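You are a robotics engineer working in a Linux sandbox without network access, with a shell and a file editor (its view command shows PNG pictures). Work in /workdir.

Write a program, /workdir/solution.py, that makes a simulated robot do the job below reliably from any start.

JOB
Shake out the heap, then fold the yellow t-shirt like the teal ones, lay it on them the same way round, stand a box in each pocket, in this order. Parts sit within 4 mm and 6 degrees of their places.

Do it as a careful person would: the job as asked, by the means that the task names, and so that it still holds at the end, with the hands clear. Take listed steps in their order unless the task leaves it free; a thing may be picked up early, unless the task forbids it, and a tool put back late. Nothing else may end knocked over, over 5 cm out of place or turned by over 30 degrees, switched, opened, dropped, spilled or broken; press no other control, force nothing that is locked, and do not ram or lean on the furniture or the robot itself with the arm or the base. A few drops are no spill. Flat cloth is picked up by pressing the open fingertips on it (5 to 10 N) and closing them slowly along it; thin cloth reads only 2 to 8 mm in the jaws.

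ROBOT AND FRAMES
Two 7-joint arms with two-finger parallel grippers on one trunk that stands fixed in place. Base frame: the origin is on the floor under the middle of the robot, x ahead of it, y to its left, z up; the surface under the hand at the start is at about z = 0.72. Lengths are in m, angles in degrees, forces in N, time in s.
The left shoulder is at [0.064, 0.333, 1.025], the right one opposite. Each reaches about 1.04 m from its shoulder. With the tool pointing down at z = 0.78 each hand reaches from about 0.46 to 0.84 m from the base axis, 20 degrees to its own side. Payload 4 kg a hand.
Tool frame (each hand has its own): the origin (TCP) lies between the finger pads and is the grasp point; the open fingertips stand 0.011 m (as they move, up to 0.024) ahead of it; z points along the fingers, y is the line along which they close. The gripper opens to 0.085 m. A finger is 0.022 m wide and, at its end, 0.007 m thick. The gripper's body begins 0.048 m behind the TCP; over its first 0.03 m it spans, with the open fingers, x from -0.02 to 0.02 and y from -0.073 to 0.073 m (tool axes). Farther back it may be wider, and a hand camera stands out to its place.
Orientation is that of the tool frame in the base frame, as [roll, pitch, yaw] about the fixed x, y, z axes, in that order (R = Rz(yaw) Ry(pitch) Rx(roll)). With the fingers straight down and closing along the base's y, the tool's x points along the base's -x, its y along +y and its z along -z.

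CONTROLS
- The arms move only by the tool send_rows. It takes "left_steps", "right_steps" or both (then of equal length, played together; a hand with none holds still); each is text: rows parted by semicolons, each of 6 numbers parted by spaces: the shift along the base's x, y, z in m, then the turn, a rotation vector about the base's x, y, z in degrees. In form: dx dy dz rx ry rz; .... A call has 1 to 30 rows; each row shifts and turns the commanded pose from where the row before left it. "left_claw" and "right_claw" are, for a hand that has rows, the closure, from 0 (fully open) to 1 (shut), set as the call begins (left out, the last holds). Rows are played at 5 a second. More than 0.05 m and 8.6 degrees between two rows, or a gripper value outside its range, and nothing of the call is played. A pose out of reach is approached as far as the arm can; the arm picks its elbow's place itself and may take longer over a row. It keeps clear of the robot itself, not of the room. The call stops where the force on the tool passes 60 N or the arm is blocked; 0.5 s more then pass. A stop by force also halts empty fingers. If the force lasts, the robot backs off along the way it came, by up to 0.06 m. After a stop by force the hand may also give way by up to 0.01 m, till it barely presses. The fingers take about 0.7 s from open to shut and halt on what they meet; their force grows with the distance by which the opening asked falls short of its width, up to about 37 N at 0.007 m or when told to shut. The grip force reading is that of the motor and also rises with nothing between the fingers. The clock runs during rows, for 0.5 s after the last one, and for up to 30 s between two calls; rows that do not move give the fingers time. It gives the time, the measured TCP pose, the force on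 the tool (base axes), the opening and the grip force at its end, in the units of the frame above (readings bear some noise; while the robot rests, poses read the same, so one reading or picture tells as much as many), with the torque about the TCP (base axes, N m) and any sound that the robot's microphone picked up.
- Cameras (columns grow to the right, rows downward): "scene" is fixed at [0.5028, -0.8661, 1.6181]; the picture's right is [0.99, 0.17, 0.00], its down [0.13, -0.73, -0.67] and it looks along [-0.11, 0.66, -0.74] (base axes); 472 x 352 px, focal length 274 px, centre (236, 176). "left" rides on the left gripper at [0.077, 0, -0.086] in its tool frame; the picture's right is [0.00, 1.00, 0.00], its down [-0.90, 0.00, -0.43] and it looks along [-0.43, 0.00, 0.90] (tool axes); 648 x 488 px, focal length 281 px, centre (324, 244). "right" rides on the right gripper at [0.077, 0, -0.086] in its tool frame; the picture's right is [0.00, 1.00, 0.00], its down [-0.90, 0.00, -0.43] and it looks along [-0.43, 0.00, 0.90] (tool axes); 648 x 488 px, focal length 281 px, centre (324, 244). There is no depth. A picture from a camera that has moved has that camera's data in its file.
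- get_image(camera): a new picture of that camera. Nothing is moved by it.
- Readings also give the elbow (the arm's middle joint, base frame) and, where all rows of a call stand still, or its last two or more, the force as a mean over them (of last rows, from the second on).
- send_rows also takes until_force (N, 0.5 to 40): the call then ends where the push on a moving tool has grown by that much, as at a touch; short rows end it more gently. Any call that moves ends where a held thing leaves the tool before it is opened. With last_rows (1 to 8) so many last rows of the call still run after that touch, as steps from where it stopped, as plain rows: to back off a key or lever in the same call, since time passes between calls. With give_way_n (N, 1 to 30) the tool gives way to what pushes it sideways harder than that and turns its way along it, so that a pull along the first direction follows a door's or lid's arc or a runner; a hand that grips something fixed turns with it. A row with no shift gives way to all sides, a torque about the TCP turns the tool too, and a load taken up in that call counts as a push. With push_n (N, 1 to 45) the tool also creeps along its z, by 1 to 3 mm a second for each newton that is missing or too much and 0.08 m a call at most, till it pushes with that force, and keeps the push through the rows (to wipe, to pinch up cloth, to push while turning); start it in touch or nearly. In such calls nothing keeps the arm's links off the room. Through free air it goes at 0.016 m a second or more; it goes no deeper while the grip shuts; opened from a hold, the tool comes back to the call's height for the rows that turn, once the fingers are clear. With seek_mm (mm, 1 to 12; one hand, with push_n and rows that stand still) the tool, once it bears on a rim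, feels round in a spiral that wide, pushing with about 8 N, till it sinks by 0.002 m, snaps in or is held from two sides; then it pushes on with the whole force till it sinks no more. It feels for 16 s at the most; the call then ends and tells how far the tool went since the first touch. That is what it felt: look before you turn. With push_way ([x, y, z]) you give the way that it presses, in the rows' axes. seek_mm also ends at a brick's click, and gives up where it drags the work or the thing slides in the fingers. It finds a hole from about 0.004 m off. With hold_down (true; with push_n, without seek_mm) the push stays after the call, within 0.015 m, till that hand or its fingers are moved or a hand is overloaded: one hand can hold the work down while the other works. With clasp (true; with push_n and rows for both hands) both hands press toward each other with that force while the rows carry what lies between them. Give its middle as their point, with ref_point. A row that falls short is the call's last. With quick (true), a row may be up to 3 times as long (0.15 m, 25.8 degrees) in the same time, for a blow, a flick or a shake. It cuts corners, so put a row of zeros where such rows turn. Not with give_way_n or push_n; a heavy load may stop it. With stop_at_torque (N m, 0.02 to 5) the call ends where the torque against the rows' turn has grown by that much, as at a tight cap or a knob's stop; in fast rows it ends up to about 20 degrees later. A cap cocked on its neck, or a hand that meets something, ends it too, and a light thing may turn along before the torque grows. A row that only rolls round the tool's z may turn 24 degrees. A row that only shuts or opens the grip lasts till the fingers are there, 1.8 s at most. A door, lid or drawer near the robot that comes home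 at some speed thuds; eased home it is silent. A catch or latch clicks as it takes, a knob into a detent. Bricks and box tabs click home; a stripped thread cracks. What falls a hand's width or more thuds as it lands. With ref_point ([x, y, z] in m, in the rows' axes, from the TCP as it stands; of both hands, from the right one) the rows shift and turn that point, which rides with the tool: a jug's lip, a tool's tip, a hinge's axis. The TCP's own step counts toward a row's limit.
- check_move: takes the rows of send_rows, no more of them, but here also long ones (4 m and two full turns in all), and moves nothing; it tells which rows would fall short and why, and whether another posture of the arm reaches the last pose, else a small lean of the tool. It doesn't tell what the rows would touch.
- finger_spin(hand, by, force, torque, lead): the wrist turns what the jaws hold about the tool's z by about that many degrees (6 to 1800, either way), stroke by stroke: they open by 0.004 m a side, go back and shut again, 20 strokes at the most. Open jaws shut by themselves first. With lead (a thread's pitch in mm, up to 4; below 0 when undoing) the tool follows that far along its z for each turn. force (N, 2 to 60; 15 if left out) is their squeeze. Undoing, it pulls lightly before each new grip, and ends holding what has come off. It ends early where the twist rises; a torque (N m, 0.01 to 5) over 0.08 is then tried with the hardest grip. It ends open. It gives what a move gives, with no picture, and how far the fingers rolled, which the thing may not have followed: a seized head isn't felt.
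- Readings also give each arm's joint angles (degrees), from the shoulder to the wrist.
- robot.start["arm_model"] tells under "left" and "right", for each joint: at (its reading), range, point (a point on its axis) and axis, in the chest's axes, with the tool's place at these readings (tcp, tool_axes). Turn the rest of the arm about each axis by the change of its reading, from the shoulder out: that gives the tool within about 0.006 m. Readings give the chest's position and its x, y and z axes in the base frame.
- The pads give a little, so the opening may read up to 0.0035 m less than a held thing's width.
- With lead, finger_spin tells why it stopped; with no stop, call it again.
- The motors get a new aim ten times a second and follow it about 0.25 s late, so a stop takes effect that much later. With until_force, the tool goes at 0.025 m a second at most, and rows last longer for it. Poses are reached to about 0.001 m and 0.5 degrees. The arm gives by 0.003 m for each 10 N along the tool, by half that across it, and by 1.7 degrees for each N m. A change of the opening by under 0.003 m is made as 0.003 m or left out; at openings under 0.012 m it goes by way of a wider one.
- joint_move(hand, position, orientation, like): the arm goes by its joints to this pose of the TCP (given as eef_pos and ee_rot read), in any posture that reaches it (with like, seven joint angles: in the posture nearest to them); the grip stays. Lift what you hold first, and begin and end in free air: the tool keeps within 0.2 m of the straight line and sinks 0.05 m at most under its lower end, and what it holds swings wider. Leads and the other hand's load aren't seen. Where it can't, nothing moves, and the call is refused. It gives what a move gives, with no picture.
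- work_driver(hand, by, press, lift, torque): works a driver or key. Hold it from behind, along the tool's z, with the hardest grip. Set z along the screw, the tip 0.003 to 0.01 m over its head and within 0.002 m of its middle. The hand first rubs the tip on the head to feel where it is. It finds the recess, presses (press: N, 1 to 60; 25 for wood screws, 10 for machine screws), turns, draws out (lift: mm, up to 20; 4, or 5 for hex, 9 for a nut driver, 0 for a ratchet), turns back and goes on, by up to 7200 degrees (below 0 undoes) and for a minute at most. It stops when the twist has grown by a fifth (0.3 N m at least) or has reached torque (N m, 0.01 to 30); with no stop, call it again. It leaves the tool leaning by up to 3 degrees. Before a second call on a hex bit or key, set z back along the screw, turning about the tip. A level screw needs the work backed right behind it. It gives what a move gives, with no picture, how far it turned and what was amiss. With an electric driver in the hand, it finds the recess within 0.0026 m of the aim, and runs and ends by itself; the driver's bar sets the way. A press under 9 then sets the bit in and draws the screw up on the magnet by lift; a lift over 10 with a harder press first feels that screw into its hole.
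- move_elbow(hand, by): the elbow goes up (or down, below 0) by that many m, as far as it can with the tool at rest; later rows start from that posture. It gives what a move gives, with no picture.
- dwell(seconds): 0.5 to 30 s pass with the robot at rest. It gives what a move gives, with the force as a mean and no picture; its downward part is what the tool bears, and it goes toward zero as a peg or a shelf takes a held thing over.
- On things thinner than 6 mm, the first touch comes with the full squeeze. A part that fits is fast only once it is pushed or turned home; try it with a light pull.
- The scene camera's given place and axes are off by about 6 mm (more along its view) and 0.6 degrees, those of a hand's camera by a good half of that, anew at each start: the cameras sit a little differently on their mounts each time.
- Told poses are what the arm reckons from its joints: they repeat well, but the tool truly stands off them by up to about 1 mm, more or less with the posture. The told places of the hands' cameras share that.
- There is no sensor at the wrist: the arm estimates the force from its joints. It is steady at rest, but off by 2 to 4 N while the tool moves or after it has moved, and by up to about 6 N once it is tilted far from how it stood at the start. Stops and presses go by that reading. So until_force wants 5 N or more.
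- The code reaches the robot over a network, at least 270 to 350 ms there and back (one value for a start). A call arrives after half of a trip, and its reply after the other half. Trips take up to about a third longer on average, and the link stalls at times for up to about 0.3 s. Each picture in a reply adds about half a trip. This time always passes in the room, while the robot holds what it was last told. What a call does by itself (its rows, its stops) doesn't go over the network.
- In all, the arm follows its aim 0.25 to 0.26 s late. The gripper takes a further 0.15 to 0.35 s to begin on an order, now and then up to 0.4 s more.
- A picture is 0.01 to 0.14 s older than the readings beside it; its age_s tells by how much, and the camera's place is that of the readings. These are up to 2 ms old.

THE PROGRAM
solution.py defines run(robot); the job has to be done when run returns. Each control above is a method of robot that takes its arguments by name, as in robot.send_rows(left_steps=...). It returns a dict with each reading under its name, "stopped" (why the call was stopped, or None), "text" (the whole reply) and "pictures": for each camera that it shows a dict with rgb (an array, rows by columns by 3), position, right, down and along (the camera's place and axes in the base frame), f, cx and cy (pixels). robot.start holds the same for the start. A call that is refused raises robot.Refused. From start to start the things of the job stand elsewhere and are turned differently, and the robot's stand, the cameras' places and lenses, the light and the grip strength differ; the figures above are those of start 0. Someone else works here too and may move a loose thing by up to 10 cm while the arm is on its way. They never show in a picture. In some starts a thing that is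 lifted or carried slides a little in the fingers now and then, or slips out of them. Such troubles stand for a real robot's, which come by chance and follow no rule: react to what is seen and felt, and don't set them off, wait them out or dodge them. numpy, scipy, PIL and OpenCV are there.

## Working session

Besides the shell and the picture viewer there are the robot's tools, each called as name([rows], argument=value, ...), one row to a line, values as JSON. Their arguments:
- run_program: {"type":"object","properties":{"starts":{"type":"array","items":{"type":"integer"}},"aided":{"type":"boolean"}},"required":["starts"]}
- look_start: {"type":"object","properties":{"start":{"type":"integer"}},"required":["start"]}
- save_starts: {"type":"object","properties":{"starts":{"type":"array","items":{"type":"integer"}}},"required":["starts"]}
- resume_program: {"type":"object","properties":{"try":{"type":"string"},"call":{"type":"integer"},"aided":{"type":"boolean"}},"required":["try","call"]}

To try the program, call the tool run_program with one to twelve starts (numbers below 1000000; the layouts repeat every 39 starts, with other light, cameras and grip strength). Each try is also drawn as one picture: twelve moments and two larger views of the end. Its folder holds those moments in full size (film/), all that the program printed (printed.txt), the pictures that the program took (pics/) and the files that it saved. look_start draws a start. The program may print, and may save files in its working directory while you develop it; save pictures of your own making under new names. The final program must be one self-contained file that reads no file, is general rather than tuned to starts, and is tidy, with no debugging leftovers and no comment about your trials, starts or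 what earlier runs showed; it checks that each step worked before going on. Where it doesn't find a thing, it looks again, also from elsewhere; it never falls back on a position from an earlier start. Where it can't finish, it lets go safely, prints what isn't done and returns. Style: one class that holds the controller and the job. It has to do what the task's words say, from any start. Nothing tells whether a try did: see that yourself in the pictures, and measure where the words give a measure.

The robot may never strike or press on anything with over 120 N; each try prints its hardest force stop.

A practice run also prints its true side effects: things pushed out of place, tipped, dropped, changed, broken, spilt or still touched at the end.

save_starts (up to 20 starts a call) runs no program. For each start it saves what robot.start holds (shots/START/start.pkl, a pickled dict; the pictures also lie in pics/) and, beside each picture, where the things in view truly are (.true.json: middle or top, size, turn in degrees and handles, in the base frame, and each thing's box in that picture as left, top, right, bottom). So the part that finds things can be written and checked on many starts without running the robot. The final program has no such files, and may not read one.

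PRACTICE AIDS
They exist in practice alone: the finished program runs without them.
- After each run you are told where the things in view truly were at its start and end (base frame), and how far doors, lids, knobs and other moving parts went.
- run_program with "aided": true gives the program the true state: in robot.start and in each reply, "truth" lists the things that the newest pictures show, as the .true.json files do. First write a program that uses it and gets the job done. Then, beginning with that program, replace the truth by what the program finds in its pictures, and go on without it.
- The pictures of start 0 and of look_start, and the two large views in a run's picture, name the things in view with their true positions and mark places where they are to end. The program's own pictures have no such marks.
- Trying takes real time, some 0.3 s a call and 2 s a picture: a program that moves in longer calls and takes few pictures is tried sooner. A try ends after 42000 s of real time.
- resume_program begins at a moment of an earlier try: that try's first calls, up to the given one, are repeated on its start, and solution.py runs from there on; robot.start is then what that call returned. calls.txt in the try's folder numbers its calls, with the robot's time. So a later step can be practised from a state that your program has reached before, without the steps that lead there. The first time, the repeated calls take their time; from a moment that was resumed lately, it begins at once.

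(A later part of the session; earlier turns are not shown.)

run_program(starts=[44,46,48,51,52,55,65,70,50,41,60,66], aided=true)

```text
start 44: the program crashed; ended at 0 s after 0 calls; force stops 0; side effects: none; picture: runs/032_start44/film.png
truly, at the start (base frame, m): yellow t-shirt middle [0.831, 0.514, 0.752], its own corners (two of the hem, then the upper outer ends) [[0.812, 0.437, 0.721], [0.826, 0.509, 0.721], [0.94, 0.532, 0.721], [0.741, 0.485, 0.721]], the middle of its top edge [0.878, 0.588, 0.725], 21% lying open; wafer cube box middle [0.408, -0.51, 0.757], turned 65.0 degrees; wafer cube box middle [0.493, -0.485, 0.757], turned 15.0 degrees; wafer cube box middle [0.558, -0.494, 0.757], turned -80.0 degrees; wafer cube box middle [0.623, -0.485, 0.757], turned -84.0 degrees; wafer cube box middle [0.723, -0.572, 0.737], turned 21.0 degrees; prize tray middle [0.56, -0.28, 0.733], turned -90.0 degrees; folded teal t-shirt middle [0.617, -0.278, 0.755], turned -90.0 degrees; folded teal t-shirt middle [0.62, -0.282, 0.734], turned -90.0 degrees; cubes board middle [0.552, -0.495, 0.723], turned -82.0 degrees; near empty carton flap middle [0.879, -0.185, 1.004], turned to 212.0 degrees (shut 0.0, open 190.0)
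truly, at the end (base frame, m): yellow t-shirt middle [0.831, 0.514, 0.752], its own corners (two of the hem, then the upper outer ends) [[0.812, 0.437, 0.721], [0.826, 0.509, 0.721], [0.94, 0.532, 0.721], [0.741, 0.485, 0.721]], the middle of its top edge [0.878, 0.588, 0.725], 21% lying open; wafer cube box middle [0.408, -0.51, 0.757], turned 65.0 degrees; wafer cube box middle [0.493, -0.485, 0.757], turned 15.0 degrees; wafer cube box middle [0.558, -0.494, 0.757], turned -80.0 degrees; wafer cube box middle [0.623, -0.485, 0.757], turned -84.0 degrees; wafer cube box middle [0.723, -0.572, 0.737], turned 21.0 degrees; prize tray middle [0.56, -0.28, 0.733], turned -90.0 degrees; folded teal t-shirt middle [0.617, -0.278, 0.755], turned -90.0 degrees; folded teal t-shirt middle [0.62, -0.282, 0.734], turned -90.0 degrees; cubes board middle [0.552, -0.495, 0.723], turned -82.0 degrees; near empty carton flap middle [0.879, -0.185, 1.004], turned to 212.0 degrees (shut 0.0, open 190.0)
truly, parts that move: near empty carton flap turns from 0 (shut) to 190 (open) degrees: 212 at the start, 212 to 212 on the way, 212 at the end
Traceback (most recent call last):
  File "solution.py", line 1554, in run
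    j=Dev(Spy(robot)); k=ORDER.index(which(robot.start)); print('real',time.time())
                         ~~~~~~~~~~~^^^^^^^^^^^^^^^^^^^^
ValueError: 15 is not in list

start 46: the program crashed; ended at 0 s after 0 calls; force stops 0; side effects: none; picture: runs/032_start46/film.png
truly, at the start (base frame, m): yellow t-shirt middle [0.708, 0.423, 0.752], its own corners (two of the hem, then the upper outer ends) [[0.705, 0.343, 0.721], [0.704, 0.416, 0.721], [0.811, 0.463, 0.721], [0.626, 0.375, 0.721]], the middle of its top edge [0.739, 0.504, 0.725], 20% lying open; wafer cube box middle [0.27, -0.57, 0.756], turned -13.0 degrees; wafer cube box middle [0.358, -0.609, 0.757], turned 75.0 degrees; wafer cube box middle [0.536, -0.608, 0.757], turned 72.0 degrees; wafer cube box middle [0.44, -0.68, 0.737], turned -170.0 degrees; wafer cube box middle [0.635, -0.583, 0.755], turned 21.0 degrees; cubes board middle [0.45, -0.575, 0.723], turned -90.0 degrees; left full carton flap middle [0.534, -0.905, 1.122], turned to 243.0 degrees (shut 0.0, open 190.0); folded teal t-shirt middle [0.517, -0.378, 0.755], turned -90.0 degrees; strawberry wafer multipack middle [0.801, -0.606, 0.977], turned 87.0 degrees; prize tray middle [0.46, -0.38, 0.733], turned -90.0 degrees; folded teal t-shirt middle [0.52, -0.382, 0.734], turned -90.0 degrees; pandan wafer multipack middle [0.788, -0.82, 0.889], turned 87.0 degrees; strawberry wafer multipack middle [0.867, -0.608, 0.977], turned 87.0 degrees
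truly, at the end (base frame, m): yellow t-shirt middle [0.708, 0.423, 0.752], its own corners (two of the hem, then the upper outer ends) [[0.705, 0.343, 0.721], [0.704, 0.416, 0.721], [0.811, 0.463, 0.721], [0.626, 0.375, 0.721]], the middle of its top edge [0.739, 0.504, 0.725], 20% lying open; wafer cube box middle [0.27, -0.57, 0.756], turned -13.0 degrees; wafer cube box middle [0.358, -0.609, 0.757], turned 75.0 degrees; wafer cube box middle [0.536, -0.608, 0.757], turned 72.0 degrees; wafer cube box middle [0.44, -0.68, 0.737], turned -170.0 degrees; wafer cube box middle [0.635, -0.583, 0.755], turned 21.0 degrees; cubes board middle [0.45, -0.575, 0.723], turned -90.0 degrees; left full carton flap middle [0.534, -0.905, 1.122], turned to 243.0 degrees (shut 0.0, open 190.0); folded teal t-shirt middle [0.517, -0.378, 0.755], turned -90.0 degrees; strawberry wafer multipack middle [0.801, -0.606, 0.977], turned 87.0 degrees; prize tray middle [0.46, -0.38, 0.733], turned -90.0 degrees; folded teal t-shirt middle [0.52, -0.382, 0.734], turned -90.0 degrees; pandan wafer multipack middle [0.788, -0.82, 0.889], turned 87.0 degrees; strawberry wafer multipack middle [0.867, -0.608, 0.977], turned 87.0 degrees
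truly, parts that move: left full carton flap turns from 0 (shut) to 190 (open) degrees: 243 at the start, 243 to 243 on the way, 243 at the end
Traceback (most recent call last):
  File "solution.py", line 1554, in run
    j=Dev(Spy(robot)); k=ORDER.index(which(robot.start)); print('real',time.time())
                         ~~~~~~~~~~~^^^^^^^^^^^^^^^^^^^^
ValueError: 14 is not in list

start 48: the program crashed; ended at 0 s after 0 calls; force stops 0; side effects: none; picture: runs/032_start48/film.png
truly, at the start (base frame, m): yellow t-shirt middle [0.73, 0.542, 0.752], its own corners (two of the hem, then the upper outer ends) [[0.747, 0.465, 0.721], [0.728, 0.535, 0.721], [0.82, 0.607, 0.721], [0.663, 0.476, 0.721]], the middle of its top edge [0.74, 0.629, 0.725], 20% lying open; wafer cube box middle [0.332, -0.483, 0.757], turned 173.0 degrees; wafer cube box middle [0.403, -0.505, 0.757], turned -86.0 degrees; wafer cube box middle [0.469, -0.5, 0.757], turned -84.0 degrees; wafer cube box middle [0.528, -0.503, 0.757], turned 75.0 degrees; wafer cube box middle [0.601, -0.491, 0.757], turned -86.0 degrees; pandan wafer multipack middle [0.801, -0.509, 0.889], turned 87.0 degrees; cubes board middle [0.463, -0.501, 0.723], turned -86.0 degrees; folded teal t-shirt middle [0.517, -0.278, 0.755], turned -90.0 degrees; folded teal t-shirt middle [0.52, -0.282, 0.734], turned -90.0 degrees; left full carton flap middle [0.534, -0.805, 1.122], turned to 243.0 degrees (shut 0.0, open 190.0); prize tray middle [0.46, -0.28, 0.733], turned -90.0 degrees; pandan wafer multipack middle [0.788, -0.72, 0.889], turned 87.0 degrees; near empty carton flap middle [0.779, -0.185, 1.004], turned to 212.0 degrees (shut 0.0, open 190.0); pandan wafer multipack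 middle [0.854, -0.726, 0.889], turned 87.0 degrees; blue crate middle [0.926, -0.661, 1.022], turned -93.0 degrees
truly, at the end (base frame, m): yellow t-shirt middle [0.73, 0.542, 0.752], its own corners (two of the hem, then the upper outer ends) [[0.747, 0.465, 0.721], [0.728, 0.535, 0.721], [0.82, 0.607, 0.721], [0.663, 0.476, 0.721]], the middle of its top edge [0.74, 0.629, 0.725], 20% lying open; wafer cube box middle [0.332, -0.483, 0.757], turned 173.0 degrees; wafer cube box middle [0.403, -0.505, 0.757], turned -86.0 degrees; wafer cube box middle [0.469, -0.5, 0.757], turned -84.0 degrees; wafer cube box middle [0.528, -0.503, 0.757], turned 75.0 degrees; wafer cube box middle [0.601, -0.491, 0.757], turned -86.0 degrees; pandan wafer multipack middle [0.801, -0.509, 0.889], turned 87.0 degrees; cubes board middle [0.463, -0.501, 0.723], turned -86.0 degrees; folded teal t-shirt middle [0.517, -0.278, 0.755], turned -90.0 degrees; folded teal t-shirt middle [0.52, -0.282, 0.734], turned -90.0 degrees; left full carton flap middle [0.534, -0.805, 1.122], turned to 243.0 degrees (shut 0.0, open 190.0); prize tray middle [0.46, -0.28, 0.733], turned -90.0 degrees; pandan wafer multipack middle [0.788, -0.72, 0.889], turned 87.0 degrees; near empty carton flap middle [0.779, -0.185, 1.004], turned to 212.0 degrees (shut 0.0, open 190.0); pandan wafer multipack middle [0.854, -0.726, 0.889], turned 87.0 degrees; blue crate middle [0.926, -0.661, 1.022], turned -93.0 degrees
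truly, parts that move: left full carton flap turns from 0 (shut) to 190 (open) degrees: 243 at the start, 243 to 243 on the way, 243 at the end; near empty carton flap turns from 0 (shut) to 190 (open) degrees: 212 at the start, 212 to 212 on the way, 212 at the end
Traceback (most recent call last):
  File "solution.py", line 1554, in run
    j=Dev(Spy(robot)); k=ORDER.index(which(robot.start)); print('real',time.time())
                         ~~~~~~~~~~~^^^^^^^^^^^^^^^^^^^^
ValueError: 4 is not in list

start 51: the program crashed; ended at 0 s after 0 calls; force stops 0; side effects: none; picture: runs/032_start51/film.png
truly, at the start (base frame, m): yellow t-shirt middle [0.75, 0.55, 0.752], its own corners (two of the hem, then the upper outer ends) [[0.76, 0.471, 0.721], [0.747, 0.543, 0.721], [0.844, 0.607, 0.721], [0.677, 0.49, 0.721]], the middle of its top edge [0.767, 0.636, 0.725], 21% lying open; wafer cube box middle [0.374, -0.425, 0.757], turned -92.0 degrees; wafer cube box middle [0.44, -0.425, 0.757], turned -90.0 degrees; wafer cube box middle [0.505, -0.4, 0.757], turned 142.0 degrees; wafer cube box middle [0.478, -0.524, 0.737], turned -26.0 degrees; wafer cube box middle [0.577, -0.408, 0.757], turned -49.0 degrees; cubes board middle [0.5, -0.425, 0.723], turned -90.0 degrees; left full carton flap middle [0.584, -0.755, 1.122], turned to 243.0 degrees (shut 0.0, open 190.0); folded teal t-shirt middle [0.567, -0.228, 0.755], turned -90.0 degrees; prize tray middle [0.51, -0.23, 0.733], turned -90.0 degrees; folded teal t-shirt middle [0.57, -0.232, 0.734], turned -90.0 degrees; near empty carton flap middle [0.829, -0.134, 1.004], turned to 212.0 degrees (shut 0.0, open 190.0); pandan wafer multipack middle [0.851, -0.458, 0.889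], turned 87.0 degrees
truly, at the end (base frame, m): yellow t-shirt middle [0.75, 0.55, 0.752], its own corners (two of the hem, then the upper outer ends) [[0.76, 0.471, 0.721], [0.747, 0.543, 0.721], [0.844, 0.607, 0.721], [0.677, 0.49, 0.721]], the middle of its top edge [0.767, 0.636, 0.725], 21% lying open; wafer cube box middle [0.374, -0.425, 0.757], turned -92.0 degrees; wafer cube box middle [0.44, -0.425, 0.757], turned -90.0 degrees; wafer cube box middle [0.505, -0.4, 0.757], turned 142.0 degrees; wafer cube box middle [0.478, -0.524, 0.737], turned -26.0 degrees; wafer cube box middle [0.577, -0.408, 0.757], turned -49.0 degrees; cubes board middle [0.5, -0.425, 0.723], turned -90.0 degrees; left full carton flap middle [0.584, -0.755, 1.122], turned to 243.0 degrees (shut 0.0, open 190.0); folded teal t-shirt middle [0.567, -0.228, 0.755], turned -90.0 degrees; prize tray middle [0.51, -0.23, 0.733], turned -90.0 degrees; folded teal t-shirt middle [0.57, -0.232, 0.734], turned -90.0 degrees; near empty carton flap middle [0.829, -0.134, 1.004], turned to 212.0 degrees (shut 0.0, open 190.0); pandan wafer multipack middle [0.851, -0.458, 0.889], turned 87.0 degrees
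truly, parts that move: left full carton flap turns from 0 (shut) to 190 (open) degrees: 243 at the start, 243 to 243 on the way, 243 at the end; near empty carton flap turns from 0 (shut) to 190 (open) degrees: 212 at the start, 212 to 212 on the way, 212 at the end
Traceback (most recent call last):
  File "solution.py", line 1554, in run
    j=Dev(Spy(robot)); k=ORDER.index(which(robot.start)); print('real',time.time())
                         ~~~~~~~~~~~^^^^^^^^^^^^^^^^^^^^
ValueError: 32 is not in list

start 52: the program crashed; ended at 0 s after 0 calls; force stops 0; side effects: none; picture: runs/032_start52/film.png
truly, at the start (base frame, m): yellow t-shirt middle [0.721, 0.595, 0.752], its own corners (two of the hem, then the upper outer ends) [[0.752, 0.521, 0.721], [0.72, 0.587, 0.721], [0.798, 0.674, 0.721], [0.667, 0.517, 0.721]], the middle of its top edge [0.715, 0.682, 0.725], 21% lying open; wafer cube box middle [0.261, -0.519, 0.737], turned -21.0 degrees; wafer cube box middle [0.387, -0.472, 0.757], turned -70.0 degrees; wafer cube box middle [0.456, -0.425, 0.757], turned -88.0 degrees; wafer cube box middle [0.516, -0.447, 0.757], turned 49.0 degrees; wafer cube box middle [0.613, -0.474, 0.757], turned 109.0 degrees; cubes board middle [0.45, -0.425, 0.723], turned -90.0 degrees; folded teal t-shirt middle [0.517, -0.228, 0.755], turned -90.0 degrees; prize tray middle [0.46, -0.23, 0.733], turned -90.0 degrees; folded teal t-shirt middle [0.52, -0.232, 0.734], turned -90.0 degrees; strawberry wafer multipack middle [0.801, -0.456, 0.977], turned 87.0 degrees; near empty carton flap middle [0.779, -0.135, 1.004], turned to 212.0 degrees (shut 0.0, open 190.0)
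truly, at the end (base frame, m): yellow t-shirt middle [0.721, 0.595, 0.752], its own corners (two of the hem, then the upper outer ends) [[0.752, 0.521, 0.721], [0.72, 0.587, 0.721], [0.798, 0.674, 0.721], [0.667, 0.517, 0.721]], the middle of its top edge [0.715, 0.682, 0.725], 21% lying open; wafer cube box middle [0.261, -0.519, 0.737], turned -21.0 degrees; wafer cube box middle [0.387, -0.472, 0.757], turned -70.0 degrees; wafer cube box middle [0.456, -0.425, 0.757], turned -88.0 degrees; wafer cube box middle [0.516, -0.447, 0.757], turned 49.0 degrees; wafer cube box middle [0.613, -0.474, 0.757], turned 109.0 degrees; cubes board middle [0.45, -0.425, 0.723], turned -90.0 degrees; folded teal t-shirt middle [0.517, -0.228, 0.755], turned -90.0 degrees; prize tray middle [0.46, -0.23, 0.733], turned -90.0 degrees; folded teal t-shirt middle [0.52, -0.232, 0.734], turned -90.0 degrees; strawberry wafer multipack middle [0.801, -0.456, 0.977], turned 87.0 degrees; near empty carton flap middle [0.779, -0.135, 1.004], turned to 212.0 degrees (shut 0.0, open 190.0)
truly, parts that move: near empty carton flap turns from 0 (shut) to 190 (open) degrees: 212 at the start, 212 to 212 on the way, 212 at the end
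Traceback (most recent call last):
  File "solution.py", line 1554, in run
    j=Dev(Spy(robot)); k=ORDER.index(which(robot.start)); print('real',time.time())
                         ~~~~~~~~~~~^^^^^^^^^^^^^^^^^^^^
ValueError: 3 is not in list

start 55: the program crashed; ended at 0 s after 0 calls; force stops 0; side effects: none; picture: runs/032_start55/film.png
truly, at the start (base frame, m): yellow t-shirt middle [0.799, 0.473, 0.752], its own corners (two of the hem, then the upper outer ends) [[0.809, 0.394, 0.721], [0.796, 0.466, 0.721], [0.893, 0.53, 0.721], [0.726, 0.413, 0.721]], the middle of its top edge [0.815, 0.559, 0.725], 20% lying open; wafer cube box middle [0.366, -0.525, 0.755], turned 176.0 degrees; wafer cube box middle [0.46, -0.485, 0.757], turned 178.0 degrees; wafer cube box middle [0.539, -0.585, 0.756], turned 27.0 degrees; wafer cube box middle [0.622, -0.525, 0.757], turned -92.0 degrees; wafer cube box middle [0.688, -0.525, 0.757], turned -90.0 degrees; left full carton flap middle [0.634, -0.855, 1.122], turned to 243.0 degrees (shut 0.0, open 190.0); cubes board middle [0.55, -0.525, 0.723], turned -90.0 degrees; prize tray middle [0.56, -0.33, 0.733], turned -90.0 degrees; folded teal t-shirt middle [0.617, -0.328, 0.755], turned -90.0 degrees; folded teal t-shirt middle [0.62, -0.332, 0.734], turned -90.0 degrees; strawberry wafer multipack middle [0.901, -0.556, 0.977], turned 87.0 degrees; pandan wafer multipack middle [0.901, -0.559, 0.889], turned 87.0 degrees
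truly, at the end (base frame, m): yellow t-shirt middle [0.799, 0.473, 0.752], its own corners (two of the hem, then the upper outer ends) [[0.809, 0.394, 0.721], [0.796, 0.466, 0.721], [0.893, 0.53, 0.721], [0.726, 0.413, 0.721]], the middle of its top edge [0.815, 0.559, 0.725], 20% lying open; wafer cube box middle [0.366, -0.525, 0.755], turned 176.0 degrees; wafer cube box middle [0.46, -0.485, 0.757], turned 178.0 degrees; wafer cube box middle [0.539, -0.585, 0.756], turned 27.0 degrees; wafer cube box middle [0.622, -0.525, 0.757], turned -92.0 degrees; wafer cube box middle [0.688, -0.525, 0.757], turned -90.0 degrees; left full carton flap middle [0.634, -0.855, 1.122], turned to 243.0 degrees (shut 0.0, open 190.0); cubes board middle [0.55, -0.525, 0.723], turned -90.0 degrees; prize tray middle [0.56, -0.33, 0.733], turned -90.0 degrees; folded teal t-shirt middle [0.617, -0.328, 0.755], turned -90.0 degrees; folded teal t-shirt middle [0.62, -0.332, 0.734], turned -90.0 degrees; strawberry wafer multipack middle [0.901, -0.556, 0.977], turned 87.0 degrees; pandan wafer multipack middle [0.901, -0.559, 0.889], turned 87.0 degrees
truly, parts that move: left full carton flap turns from 0 (shut) to 190 (open) degrees: 243 at the start, 243 to 243 on the way, 243 at the end
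Traceback (most recent call last):
  File "solution.py", line 1554, in run
    j=Dev(Spy(robot)); k=ORDER.index(which(robot.start)); print('real',time.time())
                         ~~~~~~~~~~~^^^^^^^^^^^^^^^^^^^^
ValueError: 22 is not in list

start 65: the program ran to its end; ended at 919 s after 395 calls; force stops 0; side effects: none; picture: runs/032_start65/film.png
truly, at the start (base frame, m): yellow t-shirt middle [0.778, 0.414, 0.752], its own corners (two of the hem, then the upper outer ends) [[0.761, 0.337, 0.721], [0.773, 0.409, 0.721], [0.886, 0.435, 0.721], [0.689, 0.382, 0.721]], the middle of its top edge [0.823, 0.489, 0.725], 21% lying open; wafer cube box middle [0.316, -0.547, 0.755], turned 131.0 degrees; wafer cube box middle [0.441, -0.633, 0.756], turned -67.0 degrees; wafer cube box middle [0.506, -0.575, 0.757], turned -88.0 degrees; wafer cube box middle [0.573, -0.638, 0.755], turned 84.0 degrees; wafer cube box middle [0.66, -0.623, 0.757], turned -45.0 degrees; cubes board middle [0.5, -0.575, 0.723], turned -90.0 degrees; left full carton flap middle [0.584, -0.905, 1.122], turned to 243.0 degrees (shut 0.0, open 190.0); folded teal t-shirt middle [0.567, -0.378, 0.755], turned -90.0 degrees; prize tray middle [0.51, -0.38, 0.733], turned -90.0 degrees; folded teal t-shirt middle [0.57, -0.382, 0.734], turned -90.0 degrees; near empty carton flap middle [0.829, -0.285, 1.004], turned to 212.0 degrees (shut 0.0, open 190.0)
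truly, at the end (base frame, m): yellow t-shirt middle [0.536, 0.12, 0.73], its own corners (two of the hem, then the upper outer ends) [[0.542, -0.144, 0.722], [0.451, 0.076, 0.732], [0.575, 0.28, 0.756], [0.376, 0.023, 0.728]], the middle of its top edge [0.488, 0.257, 0.722], 43% lying open; wafer cube box middle [0.348, -0.299, 0.755], turned 89.0 degrees; wafer cube box middle [0.405, -0.34, 0.755], turned -90.0 degrees; wafer cube box middle [0.348, -0.38, 0.755], turned -89.0 degrees; wafer cube box middle [0.405, -0.42, 0.755], turned 90.0 degrees; wafer cube box middle [0.348, -0.461, 0.755], turned 90.0 degrees; barcode reader power key middle [0.38, 0.462, 0.763], slid to -0.0 (shut 0.0, open 0.002); barcode reader clear key middle [0.366, 0.438, 0.763], slid to -0.0 (shut 0.0, open 0.002); near empty carton flap middle [0.829, -0.285, 1.004], turned to 212.0 degrees (shut 0.0, open 190.0); barcode reader middle [0.39, 0.44, 0.742], turned -30.0 degrees; folded teal t-shirt middle [0.568, -0.379, 0.755], turned -90.0 degrees; orange wafer pack middle [0.402, 0.638, 0.752], turned 3.0 degrees; folded teal t-shirt middle [0.571, -0.382, 0.734], turned -90.0 degrees; prize tray middle [0.511, -0.38, 0.733], turned -90.0 degrees; chocolate wafer pack middle [0.4, 0.64, 0.731], turned -2.0 degrees; strawberry wafer pack middle [0.57, 0.585, 0.731], turned -86.0 degrees
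truly, parts that move: left full carton flap turns from 0 (shut) to 190 (open) degrees: 243 at the start, 243 to 243 on the way, 243 at the end; near empty carton flap turns from 0 (shut) to 190 (open) degrees: 212 at the start, 212 to 212 on the way, 212 at the end; barcode reader clear key slides from 0 (shut) to 2 (open) mm: -0 at the start, -0 to -0 on the way, -0 at the end; barcode reader power key slides from 0 (shut) to 2 (open) mm: -0 at the start, -0 to -0 on the way, -0 at the end

start 70: the program ran to its end; ended at 1178 s after 473 calls; force stops 0; side effects: none; picture: runs/032_start70/film.png
truly, at the start (base frame, m): yellow t-shirt middle [0.692, 0.436, 0.752], its own corners (two of the hem, then the upper outer ends) [[0.703, 0.357, 0.721], [0.689, 0.429, 0.721], [0.785, 0.494, 0.721], [0.62, 0.374, 0.721]], the middle of its top edge [0.707, 0.522, 0.725], 20% lying open; wafer cube box middle [0.561, -0.553, 0.757], turned -103.0 degrees; wafer cube box middle [0.346, -0.546, 0.757], turned 21.0 degrees; wafer cube box middle [0.237, -0.558, 0.757], turned -6.0 degrees; wafer cube box middle [0.416, -0.621, 0.757], turned 19.0 degrees; wafer cube box middle [0.573, -0.622, 0.757], turned 166.0 degrees; cubes board middle [0.405, -0.578, 0.723], turned -91.0 degrees; strawberry wafer multipack middle [0.751, -0.606, 0.977], turned 87.0 degrees; pandan wafer multipack middle [0.751, -0.608, 0.889], turned 87.0 degrees; folded teal t-shirt middle [0.467, -0.378, 0.755], turned -90.0 degrees; folded teal t-shirt middle [0.47, -0.382, 0.734], turned -90.0 degrees; strawberry wafer multipack middle [0.817, -0.608, 0.977], turned 87.0 degrees; prize tray middle [0.41, -0.38, 0.733], turned -90.0 degrees; pandan wafer multipack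 middle [0.738, -0.82, 0.889], turned 87.0 degrees; near empty carton flap middle [0.729, -0.284, 1.004], turned to 212.0 degrees (shut 0.0, open 190.0); pandan wafer multipack middle [0.804, -0.825, 0.889], turned 87.0 degrees
truly, at the end (base frame, m): yellow t-shirt middle [0.469, 0.085, 0.726], its own corners (two of the hem, then the upper outer ends) [[0.264, -0.067, 0.722], [0.282, 0.225, 0.721], [0.548, 0.25, 0.728], [0.555, -0.099, 0.721]], the middle of its top edge [0.662, 0.086, 0.722], 86% lying open; wafer cube box middle [0.561, -0.554, 0.757], turned -103.0 degrees; wafer cube box middle [0.248, -0.3, 0.755], turned 90.0 degrees; wafer cube box middle [0.305, -0.34, 0.755], turned -90.0 degrees; wafer cube box middle [0.305, -0.42, 0.755], turned 90.0 degrees; wafer cube box middle [0.248, -0.379, 0.755], turned 90.0 degrees; barcode reader power key middle [0.28, 0.462, 0.763], slid to -0.0 (shut 0.0, open 0.002); barcode reader clear key middle [0.266, 0.438, 0.763], slid to -0.0 (shut 0.0, open 0.002); strawberry wafer pack middle [0.47, 0.585, 0.731], turned -86.0 degrees; barcode reader middle [0.29, 0.44, 0.742], turned -30.0 degrees; orange wafer pack middle [0.302, 0.638, 0.752], turned 3.0 degrees; chocolate wafer pack middle [0.3, 0.64, 0.731], turned -2.0 degrees; sponge middle [0.6, 0.64, 0.736], turned -20.0 degrees
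truly, parts that move: near empty carton flap turns from 0 (shut) to 190 (open) degrees: 212 at the start, 212 to 212 on the way, 212 at the end; barcode reader clear key slides from 0 (shut) to 2 (open) mm: -0 at the start, -0 to -0 on the way, -0 at the end; barcode reader power key slides from 0 (shut) to 2 (open) mm: -0 at the start, -0 to -0 on the way, -0 at the end; cardboard liner flap turns from 0 (shut) to 93 (open) degrees: 93 at the start, 93 to 93 on the way, 93 at the end; left full carton flap turns from 0 (shut) to 190 (open) degrees: 243 at the start, 243 to 243 on the way, 243 at the end

start 50: the program crashed; ended at 0 s after 0 calls; force stops 0; side effects: none; picture: runs/032_start50/film.png
truly, at the start (base frame, m): yellow t-shirt middle [0.854, 0.601, 0.752], its own corners (two of the hem, then the upper outer ends) [[0.856, 0.522, 0.721], [0.85, 0.594, 0.721], [0.954, 0.648, 0.721], [0.775, 0.548, 0.721]], the middle of its top edge [0.879, 0.685, 0.725], 21% lying open; wafer cube box middle [0.45, -0.428, 0.757], turned -94.0 degrees; wafer cube box middle [0.527, -0.402, 0.757], turned -114.0 degrees; wafer cube box middle [0.529, -0.476, 0.757], turned 155.0 degrees; wafer cube box middle [0.648, -0.435, 0.757], turned -94.0 degrees; wafer cube box middle [0.741, -0.414, 0.757], turned -111.0 degrees; cubes board middle [0.576, -0.433, 0.723], turned -92.0 degrees; prize tray middle [0.61, -0.23, 0.733], turned -90.0 degrees; folded teal t-shirt middle [0.667, -0.229, 0.755], turned -90.0 degrees; folded teal t-shirt middle [0.67, -0.232, 0.734], turned -90.0 degrees
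truly, at the end (base frame, m): yellow t-shirt middle [0.854, 0.601, 0.752], its own corners (two of the hem, then the upper outer ends) [[0.856, 0.522, 0.721], [0.85, 0.594, 0.721], [0.954, 0.648, 0.721], [0.775, 0.548, 0.721]], the middle of its top edge [0.879, 0.685, 0.725], 21% lying open; wafer cube box middle [0.45, -0.428, 0.757], turned -94.0 degrees; wafer cube box middle [0.527, -0.402, 0.757], turned -114.0 degrees; wafer cube box middle [0.529, -0.476, 0.757], turned 155.0 degrees; wafer cube box middle [0.648, -0.435, 0.757], turned -94.0 degrees; wafer cube box middle [0.741, -0.414, 0.757], turned -111.0 degrees; cubes board middle [0.576, -0.433, 0.723], turned -92.0 degrees; prize tray middle [0.61, -0.23, 0.733], turned -90.0 degrees; folded teal t-shirt middle [0.667, -0.229, 0.755], turned -90.0 degrees; folded teal t-shirt middle [0.67, -0.232, 0.734], turned -90.0 degrees
Traceback (most recent call last):
  File "solution.py", line 1554, in run
    j=Dev(Spy(robot)); k=ORDER.index(which(robot.start)); print('real',time.time())
                         ~~~~~~~~~~~^^^^^^^^^^^^^^^^^^^^
ValueError: 33 is not in list

start 41: the program ran to its end; ended at 1078 s after 420 calls; force stops 0; side effects: none; picture: runs/032_start41/film.png
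truly, at the start (base frame, m): yellow t-shirt middle [0.695, 0.763, 0.752], its own corners (two of the hem, then the upper outer ends) [[0.69, 0.684, 0.721], [0.691, 0.757, 0.721], [0.799, 0.801, 0.721], [0.612, 0.717, 0.721]], the middle of its top edge [0.728, 0.844, 0.725], 20% lying open; wafer cube box middle [0.316, -0.285, 0.757], turned 94.0 degrees; wafer cube box middle [0.409, -0.278, 0.757], turned -93.0 degrees; wafer cube box middle [0.475, -0.282, 0.757], turned -91.0 degrees; wafer cube box middle [0.541, -0.286, 0.757], turned -95.0 degrees; wafer cube box middle [0.607, -0.289, 0.757], turned -93.0 degrees; folded teal t-shirt middle [0.517, -0.078, 0.755], turned -90.0 degrees; prize tray middle [0.46, -0.08, 0.733], turned -90.0 degrees; folded teal t-shirt middle [0.52, -0.082, 0.734], turned -90.0 degrees; cubes board middle [0.469, -0.282, 0.723], turned -93.0 degrees; near empty carton flap middle [0.779, 0.016, 1.004], turned to 212.0 degrees (shut 0.0, open 190.0); strawberry wafer multipack middle [0.801, -0.306, 0.977], turned 87.0 degrees; pandan wafer multipack middle [0.801, -0.308, 0.889], turned 87.0 degrees
truly, at the end (base frame, m): yellow t-shirt middle [0.506, 0.328, 0.73], its own corners (two of the hem, then the upper outer ends) [[0.414, 0.309, 0.736], [0.562, 0.072, 0.722], [0.328, 0.226, 0.732], [0.547, 0.566, 0.726]], the middle of its top edge [0.423, 0.459, 0.722], 56% lying open; wafer cube box middle [0.298, 0.0, 0.755], turned 90.0 degrees; wafer cube box middle [0.355, -0.041, 0.755], turned -89.0 degrees; wafer cube box middle [0.355, -0.12, 0.755], turned -90.0 degrees; wafer cube box middle [0.298, -0.079, 0.755], turned -90.0 degrees; wafer cube box middle [0.297, -0.159, 0.755], turned -90.0 degrees; barcode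 reader power key middle [0.33, 0.762, 0.763], slid to -0.0 (shut 0.0, open 0.002); barcode reader clear key middle [0.316, 0.738, 0.763], slid to -0.0 (shut 0.0, open 0.002); folded teal t-shirt middle [0.517, -0.079, 0.755], turned -90.0 degrees; barcode reader middle [0.34, 0.74, 0.742], turned -30.0 degrees; near empty carton flap middle [0.779, 0.016, 1.004], turned to 212.0 degrees (shut 0.0, open 190.0); folded teal t-shirt middle [0.52, -0.082, 0.734], turned -90.0 degrees; prize tray middle [0.46, -0.08, 0.733], turned -90.0 degrees; orange wafer pack middle [0.352, 0.938, 0.752], turned 3.0 degrees; strawberry wafer pack middle [0.52, 0.885, 0.731], turned -86.0 degrees; chocolate wafer pack middle [0.35, 0.94, 0.731], turned -2.0 degrees
truly, parts that move: near empty carton flap turns from 0 (shut) to 190 (open) degrees: 212 at the start, 212 to 212 on the way, 212 at the end; left full carton flap turns from 0 (shut) to 190 (open) degrees: 243 at the start, 243 to 243 on the way, 243 at the end; barcode reader power key slides from 0 (shut) to 2 (open) mm: -0 at the start, -0 to -0 on the way, -0 at the end; barcode reader clear key slides from 0 (shut) to 2 (open) mm: -0 at the start, -0 to -0 on the way, -0 at the end; cardboard liner flap turns from 0 (shut) to 93 (open) degrees: 93 at the start, 93 to 93 on the way, 93 at the end

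start 60: the program crashed; ended at 0 s after 0 calls; force stops 0; side effects: none; picture: runs/032_start60/film.png
truly, at the start (base frame, m): yellow t-shirt middle [0.704, 0.183, 0.752], its own corners (two of the hem, then the upper outer ends) [[0.716, 0.104, 0.721], [0.701, 0.176, 0.721], [0.797, 0.242, 0.721], [0.632, 0.121, 0.721]], the middle of its top edge [0.718, 0.269, 0.725], 21% lying open; wafer cube box middle [0.324, -0.775, 0.757], turned -92.0 degrees; wafer cube box middle [0.307, -0.88, 0.737], turned -3.0 degrees; wafer cube box middle [0.456, -0.804, 0.757], turned -74.0 degrees; wafer cube box middle [0.522, -0.775, 0.757], turned -92.0 degrees; wafer cube box middle [0.381, -0.782, 0.757], turned -114.0 degrees; barcode reader clear key middle [0.316, 0.238, 0.763], slid to -0.0 (shut 0.0, open 0.002); folded teal t-shirt middle [0.517, -0.578, 0.755], turned -90.0 degrees; near empty carton flap middle [0.779, -0.485, 1.004], turned to 212.0 degrees (shut 0.0, open 190.0); barcode reader middle [0.34, 0.24, 0.742], turned -30.0 degrees; prize tray middle [0.46, -0.58, 0.733], turned -90.0 degrees; barcode reader power key middle [0.33, 0.262, 0.763], slid to -0.0 (shut 0.0, open 0.002); folded teal t-shirt middle [0.52, -0.582, 0.734], turned -90.0 degrees
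truly, at the end (base frame, m): yellow t-shirt middle [0.704, 0.183, 0.752], its own corners (two of the hem, then the upper outer ends) [[0.716, 0.104, 0.721], [0.701, 0.176, 0.721], [0.797, 0.242, 0.721], [0.632, 0.121, 0.721]], the middle of its top edge [0.718, 0.269, 0.725], 21% lying open; wafer cube box middle [0.324, -0.775, 0.757], turned -92.0 degrees; wafer cube box middle [0.307, -0.88, 0.737], turned -3.0 degrees; wafer cube box middle [0.456, -0.804, 0.757], turned -74.0 degrees; wafer cube box middle [0.522, -0.775, 0.757], turned -92.0 degrees; wafer cube box middle [0.381, -0.782, 0.757], turned -114.0 degrees; barcode reader clear key middle [0.316, 0.238, 0.763], slid to -0.0 (shut 0.0, open 0.002); folded teal t-shirt middle [0.517, -0.578, 0.755], turned -90.0 degrees; near empty carton flap middle [0.779, -0.485, 1.004], turned to 212.0 degrees (shut 0.0, open 190.0); barcode reader middle [0.34, 0.24, 0.742], turned -30.0 degrees; prize tray middle [0.46, -0.58, 0.733], turned -90.0 degrees; barcode reader power key middle [0.33, 0.262, 0.763], slid to -0.0 (shut 0.0, open 0.002); folded teal t-shirt middle [0.52, -0.582, 0.734], turned -90.0 degrees
truly, parts that move: barcode reader clear key slides from 0 (shut) to 2 (open) mm: -0 at the start, -0 to -0 on the way, -0 at the end; near empty carton flap turns from 0 (shut) to 190 (open) degrees: 212 at the start, 212 to 212 on the way, 212 at the end; barcode reader power key slides from 0 (shut) to 2 (open) mm: -0 at the start, -0 to -0 on the way, -0 at the end
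Traceback (most recent call last):
  File "solution.py", line 1554, in run
    j=Dev(Spy(robot)); k=ORDER.index(which(robot.start)); print('real',time.time())
                         ~~~~~~~~~~~^^^^^^^^^^^^^^^^^^^^
ValueError: 25 is not in list

start 66: the program ran to its end; ended at 1065 s after 450 calls; force stops 0; side effects: none; picture: runs/032_start66/film.png
truly, at the start (base frame, m): yellow t-shirt middle [0.74, 0.522, 0.752], its own corners (two of the hem, then the upper outer ends) [[0.748, 0.443, 0.721], [0.737, 0.515, 0.721], [0.836, 0.577, 0.721], [0.665, 0.464, 0.721]], the middle of its top edge [0.759, 0.608, 0.725], 21% lying open; wafer cube box middle [0.373, -0.514, 0.757], turned 22.0 degrees; wafer cube box middle [0.447, -0.507, 0.757], turned 69.0 degrees; wafer cube box middle [0.514, -0.494, 0.757], turned -20.0 degrees; wafer cube box middle [0.571, -0.503, 0.757], turned -99.0 degrees; wafer cube box middle [0.563, -0.57, 0.754], turned 179.0 degrees; cubes board middle [0.499, -0.494, 0.723], turned -97.0 degrees; folded teal t-shirt middle [0.567, -0.278, 0.755], turned -90.0 degrees; prize tray middle [0.51, -0.28, 0.733], turned -90.0 degrees; folded teal t-shirt middle [0.57, -0.282, 0.734], turned -90.0 degrees; left full carton flap middle [0.584, -0.805, 1.122], turned to 243.0 degrees (shut 0.0, open 190.0); strawberry wafer multipack middle [0.851, -0.506, 0.977], turned 87.0 degrees; pandan wafer multipack middle [0.851, -0.509, 0.889], turned 87.0 degrees
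truly, at the end (base frame, m): yellow t-shirt middle [0.436, 0.058, 0.734], its own corners (two of the hem, then the upper outer ends) [[0.548, 0.055, 0.747], [0.519, 0.011, 0.728], [0.441, 0.031, 0.728], [0.39, 0.128, 0.74]], the middle of its top edge [0.526, 0.037, 0.751], 24% lying open; wafer cube box middle [0.346, -0.2, 0.755], turned 90.0 degrees; wafer cube box middle [0.404, -0.241, 0.755], turned 92.0 degrees; wafer cube box middle [0.404, -0.32, 0.755], turned -90.0 degrees; wafer cube box middle [0.347, -0.361, 0.755], turned -90.0 degrees; wafer cube box middle [0.347, -0.28, 0.755], turned -90.0 degrees; barcode reader power key middle [0.38, 0.562, 0.763], slid to -0.0 (shut 0.0, open 0.002); barcode reader clear key middle [0.366, 0.538, 0.763], slid to -0.0 (shut 0.0, open 0.002); near empty carton flap middle [0.829, -0.185, 1.004], turned to 212.0 degrees (shut 0.0, open 190.0); barcode reader middle [0.39, 0.54, 0.742], turned -30.0 degrees; folded teal t-shirt middle [0.567, -0.279, 0.755], turned -90.0 degrees; folded teal t-shirt middle [0.57, -0.282, 0.734], turned -90.0 degrees; orange wafer pack middle [0.402, 0.738, 0.752], turned 3.0 degrees; prize tray middle [0.51, -0.28, 0.733], turned -90.0 degrees; chocolate wafer pack middle [0.4, 0.74, 0.731], turned -2.0 degrees; strawberry wafer pack middle [0.57, 0.685, 0.731], turned -86.0 degrees
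truly, parts that move: left full carton flap turns from 0 (shut) to 190 (open) degrees: 243 at the start, 243 to 243 on the way, 243 at the end; near empty carton flap turns from 0 (shut) to 190 (open) degrees: 212 at the start, 212 to 212 on the way, 212 at the end; barcode reader power key slides from 0 (shut) to 2 (open) mm: -0 at the start, -0 to -0 on the way, -0 at the end; barcode reader clear key slides from 0 (shut) to 2 (open) mm: -0 at the start, -0 to -0 on the way, -0 at the end; cardboard liner flap turns from 0 (shut) to 93 (open) degrees: 93 at the start, 93 to 93 on the way, 93 at the end
```

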